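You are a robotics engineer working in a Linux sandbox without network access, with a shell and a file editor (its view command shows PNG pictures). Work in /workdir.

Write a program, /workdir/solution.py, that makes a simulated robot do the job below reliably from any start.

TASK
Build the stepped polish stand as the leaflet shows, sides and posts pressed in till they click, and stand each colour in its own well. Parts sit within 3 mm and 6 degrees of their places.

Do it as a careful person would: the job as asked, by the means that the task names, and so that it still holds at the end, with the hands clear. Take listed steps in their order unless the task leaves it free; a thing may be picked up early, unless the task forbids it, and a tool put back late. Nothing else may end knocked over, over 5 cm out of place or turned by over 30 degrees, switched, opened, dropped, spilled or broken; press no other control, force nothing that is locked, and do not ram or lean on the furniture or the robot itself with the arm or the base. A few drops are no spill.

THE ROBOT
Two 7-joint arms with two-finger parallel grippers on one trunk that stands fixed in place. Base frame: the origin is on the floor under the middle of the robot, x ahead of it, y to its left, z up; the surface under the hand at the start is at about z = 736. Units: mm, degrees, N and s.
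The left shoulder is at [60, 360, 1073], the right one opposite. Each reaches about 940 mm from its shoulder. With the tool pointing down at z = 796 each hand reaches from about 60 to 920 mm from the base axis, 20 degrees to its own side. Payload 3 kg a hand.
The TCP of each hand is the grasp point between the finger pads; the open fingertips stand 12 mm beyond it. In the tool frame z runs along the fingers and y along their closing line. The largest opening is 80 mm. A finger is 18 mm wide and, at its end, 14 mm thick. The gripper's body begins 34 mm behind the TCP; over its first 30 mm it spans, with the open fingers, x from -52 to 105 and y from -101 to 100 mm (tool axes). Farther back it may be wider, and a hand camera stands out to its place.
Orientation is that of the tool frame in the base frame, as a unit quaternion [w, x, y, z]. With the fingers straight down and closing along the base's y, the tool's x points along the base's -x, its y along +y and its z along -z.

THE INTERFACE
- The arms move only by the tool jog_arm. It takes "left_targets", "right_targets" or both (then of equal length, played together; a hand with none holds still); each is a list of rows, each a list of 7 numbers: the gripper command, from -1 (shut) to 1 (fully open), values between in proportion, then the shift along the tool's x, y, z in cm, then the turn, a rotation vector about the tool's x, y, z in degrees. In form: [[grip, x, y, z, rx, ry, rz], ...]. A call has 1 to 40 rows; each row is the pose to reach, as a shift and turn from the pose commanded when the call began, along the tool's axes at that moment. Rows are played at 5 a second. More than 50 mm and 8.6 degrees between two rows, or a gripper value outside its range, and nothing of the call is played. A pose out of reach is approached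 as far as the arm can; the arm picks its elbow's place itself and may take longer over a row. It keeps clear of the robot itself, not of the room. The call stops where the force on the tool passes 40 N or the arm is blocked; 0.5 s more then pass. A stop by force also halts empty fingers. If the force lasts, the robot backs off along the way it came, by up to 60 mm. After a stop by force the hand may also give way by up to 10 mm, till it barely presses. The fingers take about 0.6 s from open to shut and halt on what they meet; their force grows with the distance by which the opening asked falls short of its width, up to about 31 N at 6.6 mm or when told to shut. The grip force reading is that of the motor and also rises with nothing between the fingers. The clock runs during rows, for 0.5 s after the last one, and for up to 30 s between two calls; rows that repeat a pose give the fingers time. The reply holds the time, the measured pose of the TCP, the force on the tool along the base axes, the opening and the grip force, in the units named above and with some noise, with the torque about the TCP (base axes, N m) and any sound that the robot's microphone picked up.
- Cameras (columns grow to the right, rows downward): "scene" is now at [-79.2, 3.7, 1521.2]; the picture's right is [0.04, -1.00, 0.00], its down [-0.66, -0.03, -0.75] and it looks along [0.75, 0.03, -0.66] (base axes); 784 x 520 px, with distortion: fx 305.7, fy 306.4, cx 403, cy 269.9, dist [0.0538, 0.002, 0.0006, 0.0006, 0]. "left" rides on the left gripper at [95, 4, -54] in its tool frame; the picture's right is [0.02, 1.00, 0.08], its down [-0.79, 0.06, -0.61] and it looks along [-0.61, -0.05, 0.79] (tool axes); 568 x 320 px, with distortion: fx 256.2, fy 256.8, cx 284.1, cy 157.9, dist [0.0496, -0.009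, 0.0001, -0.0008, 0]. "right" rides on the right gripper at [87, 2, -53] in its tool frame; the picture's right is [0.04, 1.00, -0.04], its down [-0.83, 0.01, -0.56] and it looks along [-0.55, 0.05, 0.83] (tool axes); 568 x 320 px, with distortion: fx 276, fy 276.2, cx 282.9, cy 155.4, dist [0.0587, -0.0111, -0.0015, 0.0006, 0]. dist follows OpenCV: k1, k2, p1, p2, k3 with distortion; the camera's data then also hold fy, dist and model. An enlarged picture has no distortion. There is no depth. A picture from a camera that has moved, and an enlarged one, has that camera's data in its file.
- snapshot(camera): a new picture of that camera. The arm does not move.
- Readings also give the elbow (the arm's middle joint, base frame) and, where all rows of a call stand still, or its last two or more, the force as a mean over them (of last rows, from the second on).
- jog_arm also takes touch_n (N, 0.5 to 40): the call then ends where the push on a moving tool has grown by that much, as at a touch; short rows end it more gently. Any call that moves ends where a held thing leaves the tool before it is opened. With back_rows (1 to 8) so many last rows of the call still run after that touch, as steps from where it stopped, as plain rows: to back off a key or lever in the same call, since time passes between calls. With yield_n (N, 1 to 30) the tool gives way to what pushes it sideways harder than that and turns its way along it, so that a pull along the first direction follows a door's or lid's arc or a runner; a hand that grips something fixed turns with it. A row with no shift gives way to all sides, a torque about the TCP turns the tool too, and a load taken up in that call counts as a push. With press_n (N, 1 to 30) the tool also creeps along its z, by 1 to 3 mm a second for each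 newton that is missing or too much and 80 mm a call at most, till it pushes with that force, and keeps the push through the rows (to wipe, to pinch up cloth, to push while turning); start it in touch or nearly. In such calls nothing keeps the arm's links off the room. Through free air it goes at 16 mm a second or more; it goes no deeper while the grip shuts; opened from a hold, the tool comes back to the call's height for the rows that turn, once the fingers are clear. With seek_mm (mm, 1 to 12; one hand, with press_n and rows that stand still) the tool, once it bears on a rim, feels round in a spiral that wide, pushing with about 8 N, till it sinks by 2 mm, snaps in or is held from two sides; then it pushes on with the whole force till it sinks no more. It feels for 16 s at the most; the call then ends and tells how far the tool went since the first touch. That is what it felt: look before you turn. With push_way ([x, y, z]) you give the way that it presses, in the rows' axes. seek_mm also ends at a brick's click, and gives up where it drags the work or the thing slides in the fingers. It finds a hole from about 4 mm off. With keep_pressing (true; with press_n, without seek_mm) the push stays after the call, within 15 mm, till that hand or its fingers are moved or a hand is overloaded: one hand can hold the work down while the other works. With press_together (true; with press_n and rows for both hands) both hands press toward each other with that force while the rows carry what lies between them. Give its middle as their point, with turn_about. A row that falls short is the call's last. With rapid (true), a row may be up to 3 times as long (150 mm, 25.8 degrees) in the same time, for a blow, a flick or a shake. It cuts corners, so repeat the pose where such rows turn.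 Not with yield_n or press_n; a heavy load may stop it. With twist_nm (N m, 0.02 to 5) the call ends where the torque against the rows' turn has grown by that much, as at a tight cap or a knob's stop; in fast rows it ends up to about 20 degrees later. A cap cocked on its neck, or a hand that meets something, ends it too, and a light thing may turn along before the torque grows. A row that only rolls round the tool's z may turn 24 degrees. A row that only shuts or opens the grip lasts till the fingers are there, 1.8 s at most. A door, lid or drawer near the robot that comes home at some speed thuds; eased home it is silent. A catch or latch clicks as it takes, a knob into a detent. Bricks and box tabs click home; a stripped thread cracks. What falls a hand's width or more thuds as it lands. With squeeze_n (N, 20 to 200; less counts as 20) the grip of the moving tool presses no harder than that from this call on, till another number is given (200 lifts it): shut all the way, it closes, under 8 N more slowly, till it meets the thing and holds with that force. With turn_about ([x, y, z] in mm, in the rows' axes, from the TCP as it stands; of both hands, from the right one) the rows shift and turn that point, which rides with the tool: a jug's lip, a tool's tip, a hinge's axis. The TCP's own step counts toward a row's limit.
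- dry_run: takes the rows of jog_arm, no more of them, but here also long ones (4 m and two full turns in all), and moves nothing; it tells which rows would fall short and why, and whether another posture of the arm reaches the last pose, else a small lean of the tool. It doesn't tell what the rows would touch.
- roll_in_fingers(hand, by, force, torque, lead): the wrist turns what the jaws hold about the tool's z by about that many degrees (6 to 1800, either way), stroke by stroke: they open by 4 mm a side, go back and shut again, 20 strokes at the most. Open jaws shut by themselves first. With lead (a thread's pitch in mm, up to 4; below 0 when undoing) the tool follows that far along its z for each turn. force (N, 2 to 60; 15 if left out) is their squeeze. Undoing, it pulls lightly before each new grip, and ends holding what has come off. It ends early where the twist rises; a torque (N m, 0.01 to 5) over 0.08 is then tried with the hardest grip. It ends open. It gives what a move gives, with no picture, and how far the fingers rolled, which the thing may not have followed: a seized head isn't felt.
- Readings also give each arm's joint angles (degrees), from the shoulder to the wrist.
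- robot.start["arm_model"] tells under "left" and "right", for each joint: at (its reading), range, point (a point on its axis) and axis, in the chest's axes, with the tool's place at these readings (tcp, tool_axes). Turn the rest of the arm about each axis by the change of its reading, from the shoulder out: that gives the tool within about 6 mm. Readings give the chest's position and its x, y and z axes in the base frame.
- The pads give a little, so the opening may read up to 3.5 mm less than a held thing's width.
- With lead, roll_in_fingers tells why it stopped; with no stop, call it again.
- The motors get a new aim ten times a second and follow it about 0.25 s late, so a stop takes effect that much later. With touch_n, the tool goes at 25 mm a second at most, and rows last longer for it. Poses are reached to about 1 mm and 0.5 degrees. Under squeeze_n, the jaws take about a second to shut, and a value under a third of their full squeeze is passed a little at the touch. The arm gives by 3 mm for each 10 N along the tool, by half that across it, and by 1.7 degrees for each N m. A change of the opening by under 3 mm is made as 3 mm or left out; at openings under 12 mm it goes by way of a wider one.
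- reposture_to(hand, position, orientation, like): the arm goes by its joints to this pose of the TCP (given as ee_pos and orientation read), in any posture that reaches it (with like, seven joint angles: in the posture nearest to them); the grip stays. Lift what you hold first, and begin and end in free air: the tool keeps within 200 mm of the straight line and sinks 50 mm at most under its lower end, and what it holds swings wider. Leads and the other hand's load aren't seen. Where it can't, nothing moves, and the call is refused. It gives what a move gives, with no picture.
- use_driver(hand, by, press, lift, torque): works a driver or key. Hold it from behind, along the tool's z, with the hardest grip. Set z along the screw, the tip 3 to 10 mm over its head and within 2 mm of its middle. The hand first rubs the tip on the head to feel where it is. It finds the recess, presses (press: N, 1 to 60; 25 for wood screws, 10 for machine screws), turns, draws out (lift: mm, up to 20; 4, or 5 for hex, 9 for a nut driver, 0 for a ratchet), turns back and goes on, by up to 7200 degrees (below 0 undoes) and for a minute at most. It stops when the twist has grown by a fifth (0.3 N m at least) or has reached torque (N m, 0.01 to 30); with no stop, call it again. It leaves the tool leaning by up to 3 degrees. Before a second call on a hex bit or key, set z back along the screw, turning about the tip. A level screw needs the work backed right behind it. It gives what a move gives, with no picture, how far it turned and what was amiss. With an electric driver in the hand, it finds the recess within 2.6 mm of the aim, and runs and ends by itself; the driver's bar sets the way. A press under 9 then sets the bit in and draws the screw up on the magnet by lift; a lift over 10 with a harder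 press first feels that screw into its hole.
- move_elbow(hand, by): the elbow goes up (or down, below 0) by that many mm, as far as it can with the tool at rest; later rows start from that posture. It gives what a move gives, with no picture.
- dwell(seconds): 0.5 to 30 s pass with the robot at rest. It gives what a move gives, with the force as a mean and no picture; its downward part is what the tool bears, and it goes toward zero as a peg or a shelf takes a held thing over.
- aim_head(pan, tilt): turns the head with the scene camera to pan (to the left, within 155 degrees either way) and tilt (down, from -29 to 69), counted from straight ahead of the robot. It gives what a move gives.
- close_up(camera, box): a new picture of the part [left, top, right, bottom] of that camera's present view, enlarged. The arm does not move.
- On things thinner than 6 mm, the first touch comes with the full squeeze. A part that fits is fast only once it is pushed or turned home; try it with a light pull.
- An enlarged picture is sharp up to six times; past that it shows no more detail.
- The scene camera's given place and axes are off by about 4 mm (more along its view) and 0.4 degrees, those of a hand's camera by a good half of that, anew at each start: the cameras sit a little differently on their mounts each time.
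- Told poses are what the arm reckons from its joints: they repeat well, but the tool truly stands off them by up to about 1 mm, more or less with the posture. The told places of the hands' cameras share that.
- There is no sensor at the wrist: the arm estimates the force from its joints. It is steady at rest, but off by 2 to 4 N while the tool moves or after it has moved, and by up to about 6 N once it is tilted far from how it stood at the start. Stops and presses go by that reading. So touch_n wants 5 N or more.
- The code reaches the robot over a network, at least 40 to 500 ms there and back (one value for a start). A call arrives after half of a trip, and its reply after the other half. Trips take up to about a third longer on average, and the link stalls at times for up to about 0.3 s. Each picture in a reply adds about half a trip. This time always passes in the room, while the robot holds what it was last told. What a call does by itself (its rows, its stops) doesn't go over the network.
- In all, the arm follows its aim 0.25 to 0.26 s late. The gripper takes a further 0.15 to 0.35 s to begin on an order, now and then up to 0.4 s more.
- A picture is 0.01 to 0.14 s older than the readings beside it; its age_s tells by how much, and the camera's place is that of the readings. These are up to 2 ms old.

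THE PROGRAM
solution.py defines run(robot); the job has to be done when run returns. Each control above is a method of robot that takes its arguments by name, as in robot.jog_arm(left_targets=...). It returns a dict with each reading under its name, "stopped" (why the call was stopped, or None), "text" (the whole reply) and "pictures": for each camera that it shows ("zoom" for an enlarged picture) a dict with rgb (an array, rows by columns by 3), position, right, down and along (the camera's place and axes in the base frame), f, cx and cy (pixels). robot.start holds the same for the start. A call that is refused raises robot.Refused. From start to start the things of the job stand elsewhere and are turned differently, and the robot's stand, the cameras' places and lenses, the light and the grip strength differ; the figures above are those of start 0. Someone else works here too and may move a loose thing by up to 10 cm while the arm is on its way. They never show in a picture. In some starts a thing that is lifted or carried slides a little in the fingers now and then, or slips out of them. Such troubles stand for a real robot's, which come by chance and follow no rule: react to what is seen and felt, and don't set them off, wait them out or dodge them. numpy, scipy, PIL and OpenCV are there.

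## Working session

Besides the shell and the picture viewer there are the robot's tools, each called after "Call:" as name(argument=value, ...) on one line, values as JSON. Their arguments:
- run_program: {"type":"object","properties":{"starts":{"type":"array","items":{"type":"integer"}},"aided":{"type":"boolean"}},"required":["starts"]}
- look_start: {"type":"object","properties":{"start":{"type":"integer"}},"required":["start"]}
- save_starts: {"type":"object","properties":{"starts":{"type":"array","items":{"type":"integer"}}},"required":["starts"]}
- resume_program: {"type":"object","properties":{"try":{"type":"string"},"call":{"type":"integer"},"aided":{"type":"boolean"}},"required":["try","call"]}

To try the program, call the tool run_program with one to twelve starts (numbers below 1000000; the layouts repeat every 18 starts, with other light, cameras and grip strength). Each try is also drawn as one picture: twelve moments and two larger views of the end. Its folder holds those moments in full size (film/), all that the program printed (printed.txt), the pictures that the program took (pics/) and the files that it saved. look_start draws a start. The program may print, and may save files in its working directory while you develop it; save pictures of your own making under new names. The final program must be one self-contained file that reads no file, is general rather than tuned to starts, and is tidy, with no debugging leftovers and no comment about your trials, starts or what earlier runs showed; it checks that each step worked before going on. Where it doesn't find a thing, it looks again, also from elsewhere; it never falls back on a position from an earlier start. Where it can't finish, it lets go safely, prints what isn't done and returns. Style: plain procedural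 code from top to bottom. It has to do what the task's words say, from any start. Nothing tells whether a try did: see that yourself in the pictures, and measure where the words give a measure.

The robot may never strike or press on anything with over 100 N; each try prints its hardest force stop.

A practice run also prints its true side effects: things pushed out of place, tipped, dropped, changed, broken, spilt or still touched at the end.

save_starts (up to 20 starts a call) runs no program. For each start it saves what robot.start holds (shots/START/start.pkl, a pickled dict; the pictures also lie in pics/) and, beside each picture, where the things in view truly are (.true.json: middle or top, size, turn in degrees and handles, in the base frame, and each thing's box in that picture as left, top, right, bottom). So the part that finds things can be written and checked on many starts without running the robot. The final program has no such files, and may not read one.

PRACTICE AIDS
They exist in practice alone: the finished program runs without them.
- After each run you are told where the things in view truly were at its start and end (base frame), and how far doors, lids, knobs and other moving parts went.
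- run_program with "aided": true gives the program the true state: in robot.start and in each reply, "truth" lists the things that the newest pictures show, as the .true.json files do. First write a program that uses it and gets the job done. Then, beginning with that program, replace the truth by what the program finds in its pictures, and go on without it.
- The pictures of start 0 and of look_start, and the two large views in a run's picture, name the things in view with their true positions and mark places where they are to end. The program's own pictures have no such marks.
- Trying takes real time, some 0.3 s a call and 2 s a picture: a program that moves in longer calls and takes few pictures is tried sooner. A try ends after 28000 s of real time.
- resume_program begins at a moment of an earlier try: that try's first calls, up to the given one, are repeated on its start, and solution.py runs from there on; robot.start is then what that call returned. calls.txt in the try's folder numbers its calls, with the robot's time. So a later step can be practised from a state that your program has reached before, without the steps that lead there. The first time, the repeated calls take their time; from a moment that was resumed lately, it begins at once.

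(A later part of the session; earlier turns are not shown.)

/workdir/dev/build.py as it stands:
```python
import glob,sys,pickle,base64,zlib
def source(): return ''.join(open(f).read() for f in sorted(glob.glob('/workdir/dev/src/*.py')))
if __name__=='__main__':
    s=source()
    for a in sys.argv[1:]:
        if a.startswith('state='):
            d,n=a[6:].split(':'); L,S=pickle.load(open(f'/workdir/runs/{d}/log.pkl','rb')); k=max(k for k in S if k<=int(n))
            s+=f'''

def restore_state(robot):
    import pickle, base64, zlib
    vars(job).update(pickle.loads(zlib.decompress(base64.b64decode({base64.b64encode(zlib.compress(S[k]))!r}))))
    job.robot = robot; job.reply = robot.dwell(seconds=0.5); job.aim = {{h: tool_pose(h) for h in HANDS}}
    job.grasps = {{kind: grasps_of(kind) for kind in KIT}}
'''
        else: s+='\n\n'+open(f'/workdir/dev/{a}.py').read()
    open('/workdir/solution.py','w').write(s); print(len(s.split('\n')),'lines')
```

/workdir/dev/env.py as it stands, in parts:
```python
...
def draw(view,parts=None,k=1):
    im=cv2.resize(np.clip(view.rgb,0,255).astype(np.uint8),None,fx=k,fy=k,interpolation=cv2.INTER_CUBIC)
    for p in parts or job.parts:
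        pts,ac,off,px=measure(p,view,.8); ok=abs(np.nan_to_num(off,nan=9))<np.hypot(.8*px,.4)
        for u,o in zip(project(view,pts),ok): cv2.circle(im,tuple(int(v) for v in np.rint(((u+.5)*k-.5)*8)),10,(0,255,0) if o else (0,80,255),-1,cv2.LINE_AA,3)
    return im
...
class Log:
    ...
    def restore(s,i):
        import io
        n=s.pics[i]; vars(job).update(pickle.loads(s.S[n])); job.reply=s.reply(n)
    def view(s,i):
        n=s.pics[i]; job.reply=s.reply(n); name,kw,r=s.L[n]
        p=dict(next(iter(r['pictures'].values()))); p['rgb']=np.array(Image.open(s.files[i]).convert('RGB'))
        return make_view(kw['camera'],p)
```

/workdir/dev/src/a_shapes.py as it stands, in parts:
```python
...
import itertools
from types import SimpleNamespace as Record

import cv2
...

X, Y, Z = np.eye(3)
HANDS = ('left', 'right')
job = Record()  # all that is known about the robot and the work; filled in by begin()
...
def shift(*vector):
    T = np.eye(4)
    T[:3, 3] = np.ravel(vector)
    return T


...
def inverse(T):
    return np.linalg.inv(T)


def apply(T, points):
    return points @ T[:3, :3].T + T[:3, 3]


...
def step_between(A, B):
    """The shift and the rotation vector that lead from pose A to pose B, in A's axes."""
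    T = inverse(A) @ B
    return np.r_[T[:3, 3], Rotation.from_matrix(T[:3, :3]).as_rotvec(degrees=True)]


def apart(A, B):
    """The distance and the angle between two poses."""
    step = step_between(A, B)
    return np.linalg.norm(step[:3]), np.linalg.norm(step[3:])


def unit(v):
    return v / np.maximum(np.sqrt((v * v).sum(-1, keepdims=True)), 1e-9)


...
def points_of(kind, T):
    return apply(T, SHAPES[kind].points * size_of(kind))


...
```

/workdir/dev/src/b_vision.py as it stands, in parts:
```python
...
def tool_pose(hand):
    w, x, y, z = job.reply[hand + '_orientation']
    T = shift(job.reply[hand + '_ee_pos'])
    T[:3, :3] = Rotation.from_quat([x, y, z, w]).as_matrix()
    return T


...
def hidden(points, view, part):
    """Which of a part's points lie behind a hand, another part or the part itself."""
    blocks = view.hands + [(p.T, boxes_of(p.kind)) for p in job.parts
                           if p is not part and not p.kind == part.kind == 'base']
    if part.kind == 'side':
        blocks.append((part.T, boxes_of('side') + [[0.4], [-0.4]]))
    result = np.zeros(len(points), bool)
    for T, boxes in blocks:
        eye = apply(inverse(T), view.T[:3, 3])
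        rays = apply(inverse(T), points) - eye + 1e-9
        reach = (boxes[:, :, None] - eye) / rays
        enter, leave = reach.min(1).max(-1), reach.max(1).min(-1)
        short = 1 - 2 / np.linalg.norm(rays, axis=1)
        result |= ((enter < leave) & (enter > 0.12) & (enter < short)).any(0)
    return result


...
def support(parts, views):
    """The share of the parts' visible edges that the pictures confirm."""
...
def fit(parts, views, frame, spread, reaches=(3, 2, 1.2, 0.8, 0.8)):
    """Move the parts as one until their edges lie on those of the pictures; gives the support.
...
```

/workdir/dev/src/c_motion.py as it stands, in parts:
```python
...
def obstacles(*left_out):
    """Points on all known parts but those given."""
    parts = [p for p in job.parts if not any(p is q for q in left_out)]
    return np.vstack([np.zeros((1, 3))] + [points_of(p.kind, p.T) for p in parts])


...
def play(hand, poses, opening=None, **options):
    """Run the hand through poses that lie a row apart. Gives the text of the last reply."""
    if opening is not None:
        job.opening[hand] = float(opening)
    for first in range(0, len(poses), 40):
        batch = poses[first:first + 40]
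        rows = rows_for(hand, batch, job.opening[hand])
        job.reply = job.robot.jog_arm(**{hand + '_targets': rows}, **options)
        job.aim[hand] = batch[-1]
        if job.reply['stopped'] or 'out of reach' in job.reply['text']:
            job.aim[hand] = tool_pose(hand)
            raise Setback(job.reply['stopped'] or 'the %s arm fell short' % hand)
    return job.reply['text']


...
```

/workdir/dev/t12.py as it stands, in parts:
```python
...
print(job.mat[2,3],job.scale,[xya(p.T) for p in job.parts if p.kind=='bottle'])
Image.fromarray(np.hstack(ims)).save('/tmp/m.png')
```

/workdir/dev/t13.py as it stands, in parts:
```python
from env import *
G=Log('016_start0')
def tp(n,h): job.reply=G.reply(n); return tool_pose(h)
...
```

```bash
cd /workdir && cut -c1-260 runs/017_start0/printed.txt | sed -e 's/in hand \([0-9.]*\) .*foot/in hand \1/' | grep -v "lower 5 " | head -130
```

```text
[3 317s] in hand 0.75 [-2.52 -0.02 -0.04  0.01  0.82  0.  ]
[3 317s] stand 0.94 [-0.14  0.03  0.    0.    0.   -0.04]
[5 321s] own 0 foot [-1.31  0.27 11.06  0.12  0.09  0.26]
[6 323s]    turn 0 [-1.2   0.68 11.06  0.01 -0.02  0.28] [-0.6, -0.2, 5.2]
[7 326s]    turn 1 [-1.5   0.51 11.16 -0.1  -0.02  0.31] [0.1, 1.1, 5.2]
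[8 329s]    turn 2 [-1.6   0.61 11.16 -0.1  -0.02  0.31] [-0.2, 0.8, 4.3]
[9 331s]    turn 3 [-1.77  1.13 11.06 -0.22 -0.02  0.33] [-1.0, 1.2, 3.9]
[10 334s]    turn 4 [-1.52  1.23 11.06 -0.22 -0.16  0.33] [-0.1, 2.1, 3.4]
[11 337s]    turn 5 [-1.71  1.25 11.06 -0.33 -0.15  0.35] [-0.9, 1.9, 3.9]
[12 339s]    turn 6 [-2.93  2.08 11.06 -0.22 -0.02  0.33] [-0.2, 0.6, 3.2]
[14 342s] lower 4 [ 0.19  0.2  -0.12] [-0.4  0.1  4. ] [1.3, 0.6, 4.6] []
[16 344s] in hand 0.75 [-1.07 -0.08  0.01 -0.03  0.3   0.  ]
[16 344s] stand 0.95 [ 0.23 -0.01  0.    0.    0.   -0.01]
[18 348s] own 90 foot [-0.14 -1.37 11.06 -0.1   0.31  0.3 ]
[19 350s]    turn 0 [-0.36 -1.34 10.96 -0.21  0.09  0.33] [2.0, 1.6, 3.5]
[20 353s]    turn 1 [-0.43 -1.23 10.96 -0.32  0.21  0.35] [1.6, 1.7, 3.8]
[21 356s]    turn 2 [-0.33 -0.82 11.16 -0.33  0.09  0.35] [2.7, 2.5, 3.3]
[22 358s]    turn 3 [-0.06  0.39  9.56 -0.13 -0.16  0.19] [-0.7, 1.7, 1.1]
[24 361s] lower 4 [ 0.11  0.2  -0.26] [-0.5 -0.7  0.8] [1.8, 2.0, -0.4] []
[26 363s] in hand 0.8 [ 0.79 -0.24  0.04 -0.07 -0.32  0.01]
[26 363s] stand 0.94 [-0.32 -0.16  0.    0.    0.    0.01]
[28 366s] own 180 foot [ 1.42 -0.12 11.26 -0.21  0.32  0.33]
[29 369s]    turn 0 [ 1.62  0.03 11.26 -0.35  0.21  0.24] [1.0, 2.3, 3.9]
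[30 372s]    turn 1 [ 1.9   0.28 11.26 -0.22 -0.02  0.33] [0.4, 1.5, 3.0]
[31 374s]    turn 2 [ 1.51  0.49 11.16 -0.22 -0.02  0.33] [0.5, 1.3, 2.5]
[32 377s]    turn 3 [ 1.88  1.09 11.06 -0.22 -0.16  0.33] [-0.2, 1.6, 3.9]
[33 380s]    turn 4 [ 1.88  1.39 10.96 -0.22 -0.27  0.33] [-0.8, 1.1, 4.3]
[34 383s]    turn 5 [ 2.01  1.99 11.06 -0.22 -0.27  0.33] [-1.0, 0.7, 4.2]
[35 385s]    turn 6 [ 1.09  1.63 10.96 -0.22 -0.27  0.33] [-0.3, 1.9, 5.5]
[37 388s] lower 4 [ 0.1   0.31 -0.26] [-0.8 -0.7  4.3] [2.0, 0.7, 6.7] []
[39 390s] in hand 0.71 [ 1.2  -0.18  0.04 -0.04 -0.45  0.01]
[39 390s] stand 0.92 [0.28 0.18 0.   0.   0.   0.03]
[41 394s] own 270 foot [-0.    2.11 11.26  0.01  0.31  0.28]
[42 397s]    turn 0 [ 0.29  2.02 11.26 -0.1   0.2   0.3 ] [1.5, 2.1, 3.6]
[43 399s]    turn 1 [ 0.29  2.12 11.36 -0.1   0.2   0.3 ] [1.5, 0.6, 3.6]
[44 402s]    turn 2 [ 0.59  2.43 11.46 -0.22 -0.02  0.33] [1.2, 2.0, 4.6]
[45 405s]    turn 3 [ 1.15  2.62 11.46 -0.22 -0.16  0.33] [1.3, 1.3, 4.8]
[46 407s]    turn 4 [ 1.23  2.52 11.46 -0.22 -0.27  0.33] [-0.8, 0.8, 4.6]
[47 410s]    turn 5 [ 0.72  2.44 11.46 -0.22 -0.27  0.33] [-0.7, 1.2, 4.6]
[48 413s]    turn 6 [ 1.05  2.97 11.46 -0.25 -0.27  0.22] [-1.5, 0.6, 4.5]
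[50 416s] lower 4 [ 0.11  0.2  -0.26] [-1.2 -0.7  3.7] [1.0, -0.2, 3.2] []
[52 418s] in hand 0.86 [ 1.41  0.22  0.05  0.06 -0.52 -0.01]
[52 418s] stand 0.93 [ 0.31 -0.36  0.    0.    0.   -0.01]
[54 421s] own 45 foot [-0.21 -0.07 10.96  0.01  0.2   0.28]
[55 424s]    turn 0 [-0.41 -0.05 10.96 -0.1   0.09  0.3 ] [1.4, 0.7, 3.7]
[56 427s]    turn 1 [-0.8   0.21 11.06 -0.13  0.09  0.19] [1.4, 1.9, 3.8]
[57 429s]    turn 2 [-0.3   0.41 11.06 -0.24 -0.02  0.22] [1.7, 1.6, 4.6]
[58 432s]    turn 3 [-0.35  0.48 11.06 -0.22 -0.16  0.33] [1.2, 2.0, 4.1]
[59 435s]    turn 4 [-0.04  0.48 11.06 -0.33 -0.15  0.35] [-0.1, 0.2, 3.5]
[60 437s]    turn 5 [-0.01  1.08 11.06 -0.33 -0.15  0.35] [-0.2, 1.2, 3.6]
[61 440s]    turn 6 [-2.13  1.93 10.76 -0.1   0.09  0.3 ] [0.5, 1.7, 1.7]
[63 443s] lower 4 [ 0.1   0.31 -0.26] [-1.6 -0.7  4.5] [2.0, 0.9, 4.3] []
[65 445s] in hand 0.73 [ 1.74 -0.02  0.06 -0.01 -0.65 -0.  ]
[65 445s] stand 0.92 [ 0.07 -0.02  0.    0.    0.    0.02]
[67 448s] own 225 foot [ 1.09  1.87 11.16  0.01  0.31  0.28]
[68 451s]    turn 0 [ 1.1   2.12 10.96 -0.12  0.2   0.19] [1.1, 1.5, 1.6]
[69 454s]    turn 1 [ 1.59  2.19 10.86 -0.21  0.09  0.33] [-0.3, 0.9, 2.9]
[70 456s]    turn 2 [ 0.5   2.53 11.06 -0.21  0.09  0.33] [-0.2, 1.7, 2.3]
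[71 459s]    turn 3 [ 1.03  3.3  11.36 -0.1   0.09  0.3 ] [-0.7, 1.0, 4.1]
[72 462s]    turn 4 [ 2.24  2.68 11.56 -0.22 -0.27  0.33] [0.0, 1.7, 5.3]
[73 464s]    turn 5 [ 0.71  4.35 11.46 -0.02 -0.16  0.17] [-1.3, 0.2, 4.5]
[74 467s]    turn 6 [-0.21  4.62 11.46  0.12  0.2   0.25] [1.5, -0.2, 1.6]
[76 470s] lower 4 [ 0.1   0.31 -0.26] [-1.2 -0.8  3.8] [2.4, 0.8, 4.0] []
[78 472s] in hand 0.58 [-0.99 -0.07 -0.05 -0.02  0.36  0.  ]
[78 472s] stand 0.93 [-0.57  0.29  0.    0.    0.   -0.  ]
[80 476s] seek 0 foot [-0.52  1.53 11.16  0.01  0.31  0.28]
[81 493s]    seek [-2.12  1.56 10.58 -0.77  0.58 -0.13] None ['the right tool went since the first touch: [0.9, -2.1, -0.5]']
[84 497s] in hand 0.42 [-1.43 -0.11 -0.04 -0.02  0.48  0.01]
[84 497s] stand 0.93 [ 0.1   0.11  0.    0.    0.   -0.01]
[86 500s] seek 90 foot [-0.77 -1.02 10.66  0.13  0.08 -0.22]
[87 517s]    seek [ 0.65 -0.29 10.17  0.22  0.56 -0.94] None ['the right tool went since the first touch: [-2.6, -0.6, -0.6]']
[90 521s] in hand 0.73 [ 0.57 -0.   -0.    0.01 -0.2   0.  ]
[90 521s] stand 0.93 [ 0.26 -0.22  0.    0.    0.    0.  ]
[92 525s] seek 180 foot [ 0.67  0.13  9.86  0.09 -0.03  0.14]
[93 542s]    seek [ 2.22  0.9   9.57 -0.02  0.56  0.64] None ['the right tool went since the first touch: [-2.5, -1.2, -0.4]']
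[96 545s] in hand 0.61 [ 0.31  0.05 -0.    0.03 -0.1   0.  ]
[96 545s] stand 0.94 [-0.19 -0.11  0.    0.    0.    0.01]
[98 549s] seek 270 foot [-0.38  0.82  9.26 -0.04  0.09  0.06]
[100 551s] in hand 0.59 [ 0.31  0.13 -0.01  0.05 -0.08  0.  ]
[100 551s] stand 0.93 [ 0.14  0.01  0.    0.    0.   -0.01]
[102 555s] seek 45 foot [-1.83 -1.42  9.76 -0.   -0.05 -0.31]
[103 572s]    seek [ 0.36 -0.91  8.86 -0.07  0.2  -0.64] None ['the right tool went since the first touch: [-2.5, -0.7, -0.7]']
[106 575s] in hand 0.64 [-0.95  0.13 -0.04  0.05  0.37  0.  ]
[106 575s] stand 0.95 [-0.1   0.13  0.    0.    0.    0.  ]
[108 579s] seek 225 foot [ 0.12  0.46  8.56 -0.09  0.2  -0.17]
cpu 2
                                                                                                                                                                                                                                                                    
```

```bash
cd /workdir/dev
python3 - <<'EOF'
import re
def sub(p,*pairs):
    s=open(p).read()
    for a,b in pairs:
        assert a in s,(p,a); s=s.replace(a,b)
    open(p,'w').write(s)
sub('src/a_shapes.py',("from types import SimpleNamespace as Record\n",""),
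("""X, Y, Z = np.eye(3)
""",'''
class Record:
    """Some values under their names."""

    def __init__(self, **values):
        vars(self).update(values)


X, Y, Z = np.eye(3)
'''))
sub('src/b_vision.py',("""    for T, boxes in blocks:
        eye = apply(inverse(T), view.T[:3, 3])
""","""    for k, (T, boxes) in enumerate(blocks):
        eye = apply(inverse(T), view.T[:3, 3])
"""),("""        short = 1 - 2 / np.linalg.norm(rays, axis=1)
        result |= ((enter < leave) & (enter > 0.12) & (enter < short)).any(0)
""","""        near, far = 0.12 * (k < len(view.hands)), 1 - 2 / np.linalg.norm(rays, axis=1)
        result |= ((enter < leave) & (enter > near) & (enter < far)).any(0)
"""))
sub('src/c_motion.py',("""    parts = [p for p in job.parts if not any(p is q for q in left_out)]
    return np.vstack([np.zeros((1, 3))] + [points_of(p.kind, p.T) for p in parts])
""","""    clouds = [points_of(part.kind, part.T) for part in job.parts if part not in left_out]
    return np.vstack([np.zeros((1, 3))] + clouds)
"""),("""    job.aim[hand] = tool_pose(hand)
    distance, angle = apart(job.aim[hand], poses[-1])
    if distance > 6 or angle > 3:
""","""    distance, angle = apart(job.aim[hand], tool_pose(hand))
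    if distance > 2 or angle > 1:
        job.aim[hand] = tool_pose(hand)
    if distance > 6 or angle > 3:
"""))
EOF
cat > sub.py <<'EOF'
def sub(p,*pairs):
    p='/workdir/dev/src/'+p; s=open(p).read()
    for a,b in pairs:
        assert s.count(a)>=1,(p,a); s=s.replace(a,b)
    open(p,'w').write(s)
def redef(p,text,*old):
    "replace top-level functions (first one named in text, plus those in old) by text"
    import re
    p='/workdir/dev/src/'+p; s=open(p).read(); names=list(old)+re.findall(r'^def (\w+)',text,re.M); at=None
    for n in names:
        m=re.search(r'^def %s\(.*?(?=^\S|\Z)'%n,s[:],re.M|re.S)
        m=re.search(r'^def %s\(.*\n(?:(?:[ ].*)?\n)*'%n,s,re.M)
        if m:
            s=s[:m.start()]+('@@@\n' if at is None else '')+s[m.end():]; at=1
    assert at,names
    s=s.replace('@@@\n',text.strip('\n')+'\n\n\n'); open(p,'w').write(s.rstrip('\n')+'\n')
EOF
cat > t14.py <<'EOF'
from env import *
G=Log('016_start0')
# leaflet triangulation from hand + scene views
vs=[]
for n in (226,381,423,287):
    i=G.pics.index(n); G.restore(i); vs.append(G.view(i))
print([(n,G.L[n][1].get('camera')) for n in G.pics[:16]])
sc=G.view(2); G.restore(G.pics.index(226))
L=[p for p in job.parts if p.kind=='leaflet'][0]; job.parts=[L]; T0=L.T
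for d in (0,10,20,30):
    L.T=shift(unit(T0[:3,3]-sc.T[:3,3])*d)@T0
    print(d,fit([L],vs[:1]+[sc],T0,(10,10,10,1,2,2),(8,6,4,3,2,1.2,.8)),L.T[:3,3]-T0[:3,3],step_between(T0,L.T)[3:],L.T[2,3]-job.mat[2,3],[support([L],[v]) for v in vs+[sc]])
Image.fromarray(np.vstack([np.hstack([draw(v,[L],1.4) for v in vs[k:k+2]]) for k in (0,2)])).save('/tmp/m.png')
EOF
python3 t14.py
```

```text
[(3, 'scene'), (4, 'scene'), (5, 'scene'), (7, 'left'), (9, 'left'), (12, 'right'), (14, 'right'), (16, 'scene'), (17, 'scene'), (18, 'scene'), (20, 'left'), (23, 'right'), (25, 'scene'), (63, 'right'), (71, 'right'), (78, 'right')]
0 0.6528189910979229 [ 6.77 -0.33 -4.64] [ 0.1  -1.56  0.84] 2.388835456318816 [np.float64(0.37373737373737376), np.float64(0.34415584415584416), np.float64(0.29508196721311475), np.float64(0.29411764705882354), np.float64(0.756198347107438)]
10 0.7194029850746269 [ 8.84  0.11 -6.67] [ 0.29 -2.11  1.75] 0.3637408229100174 [np.float64(0.5670103092783505), np.float64(0.3225806451612903), np.float64(0.34615384615384615), np.float64(0.3050847457627119), np.float64(0.768595041322314)]
20 0.7492354740061162 [11.89 -0.56 -7.75] [ 0.2  -1.33  1.79] -0.71778503675705 [np.float64(0.8314606741573034), np.float64(0.43870967741935485), np.float64(0.2074468085106383), np.float64(0.6206896551724138), np.float64(0.7066115702479339)]
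30 0.5479876160990712 [ 17.95   0.67 -12.39] [ 0.72 -3.17  2.  ] -5.363363674487687 [np.float64(0.5058823529411764), np.float64(0.3741935483870968), np.float64(0.22872340425531915), np.float64(0.47368421052631576), np.float64(0.5537190082644629)]
```

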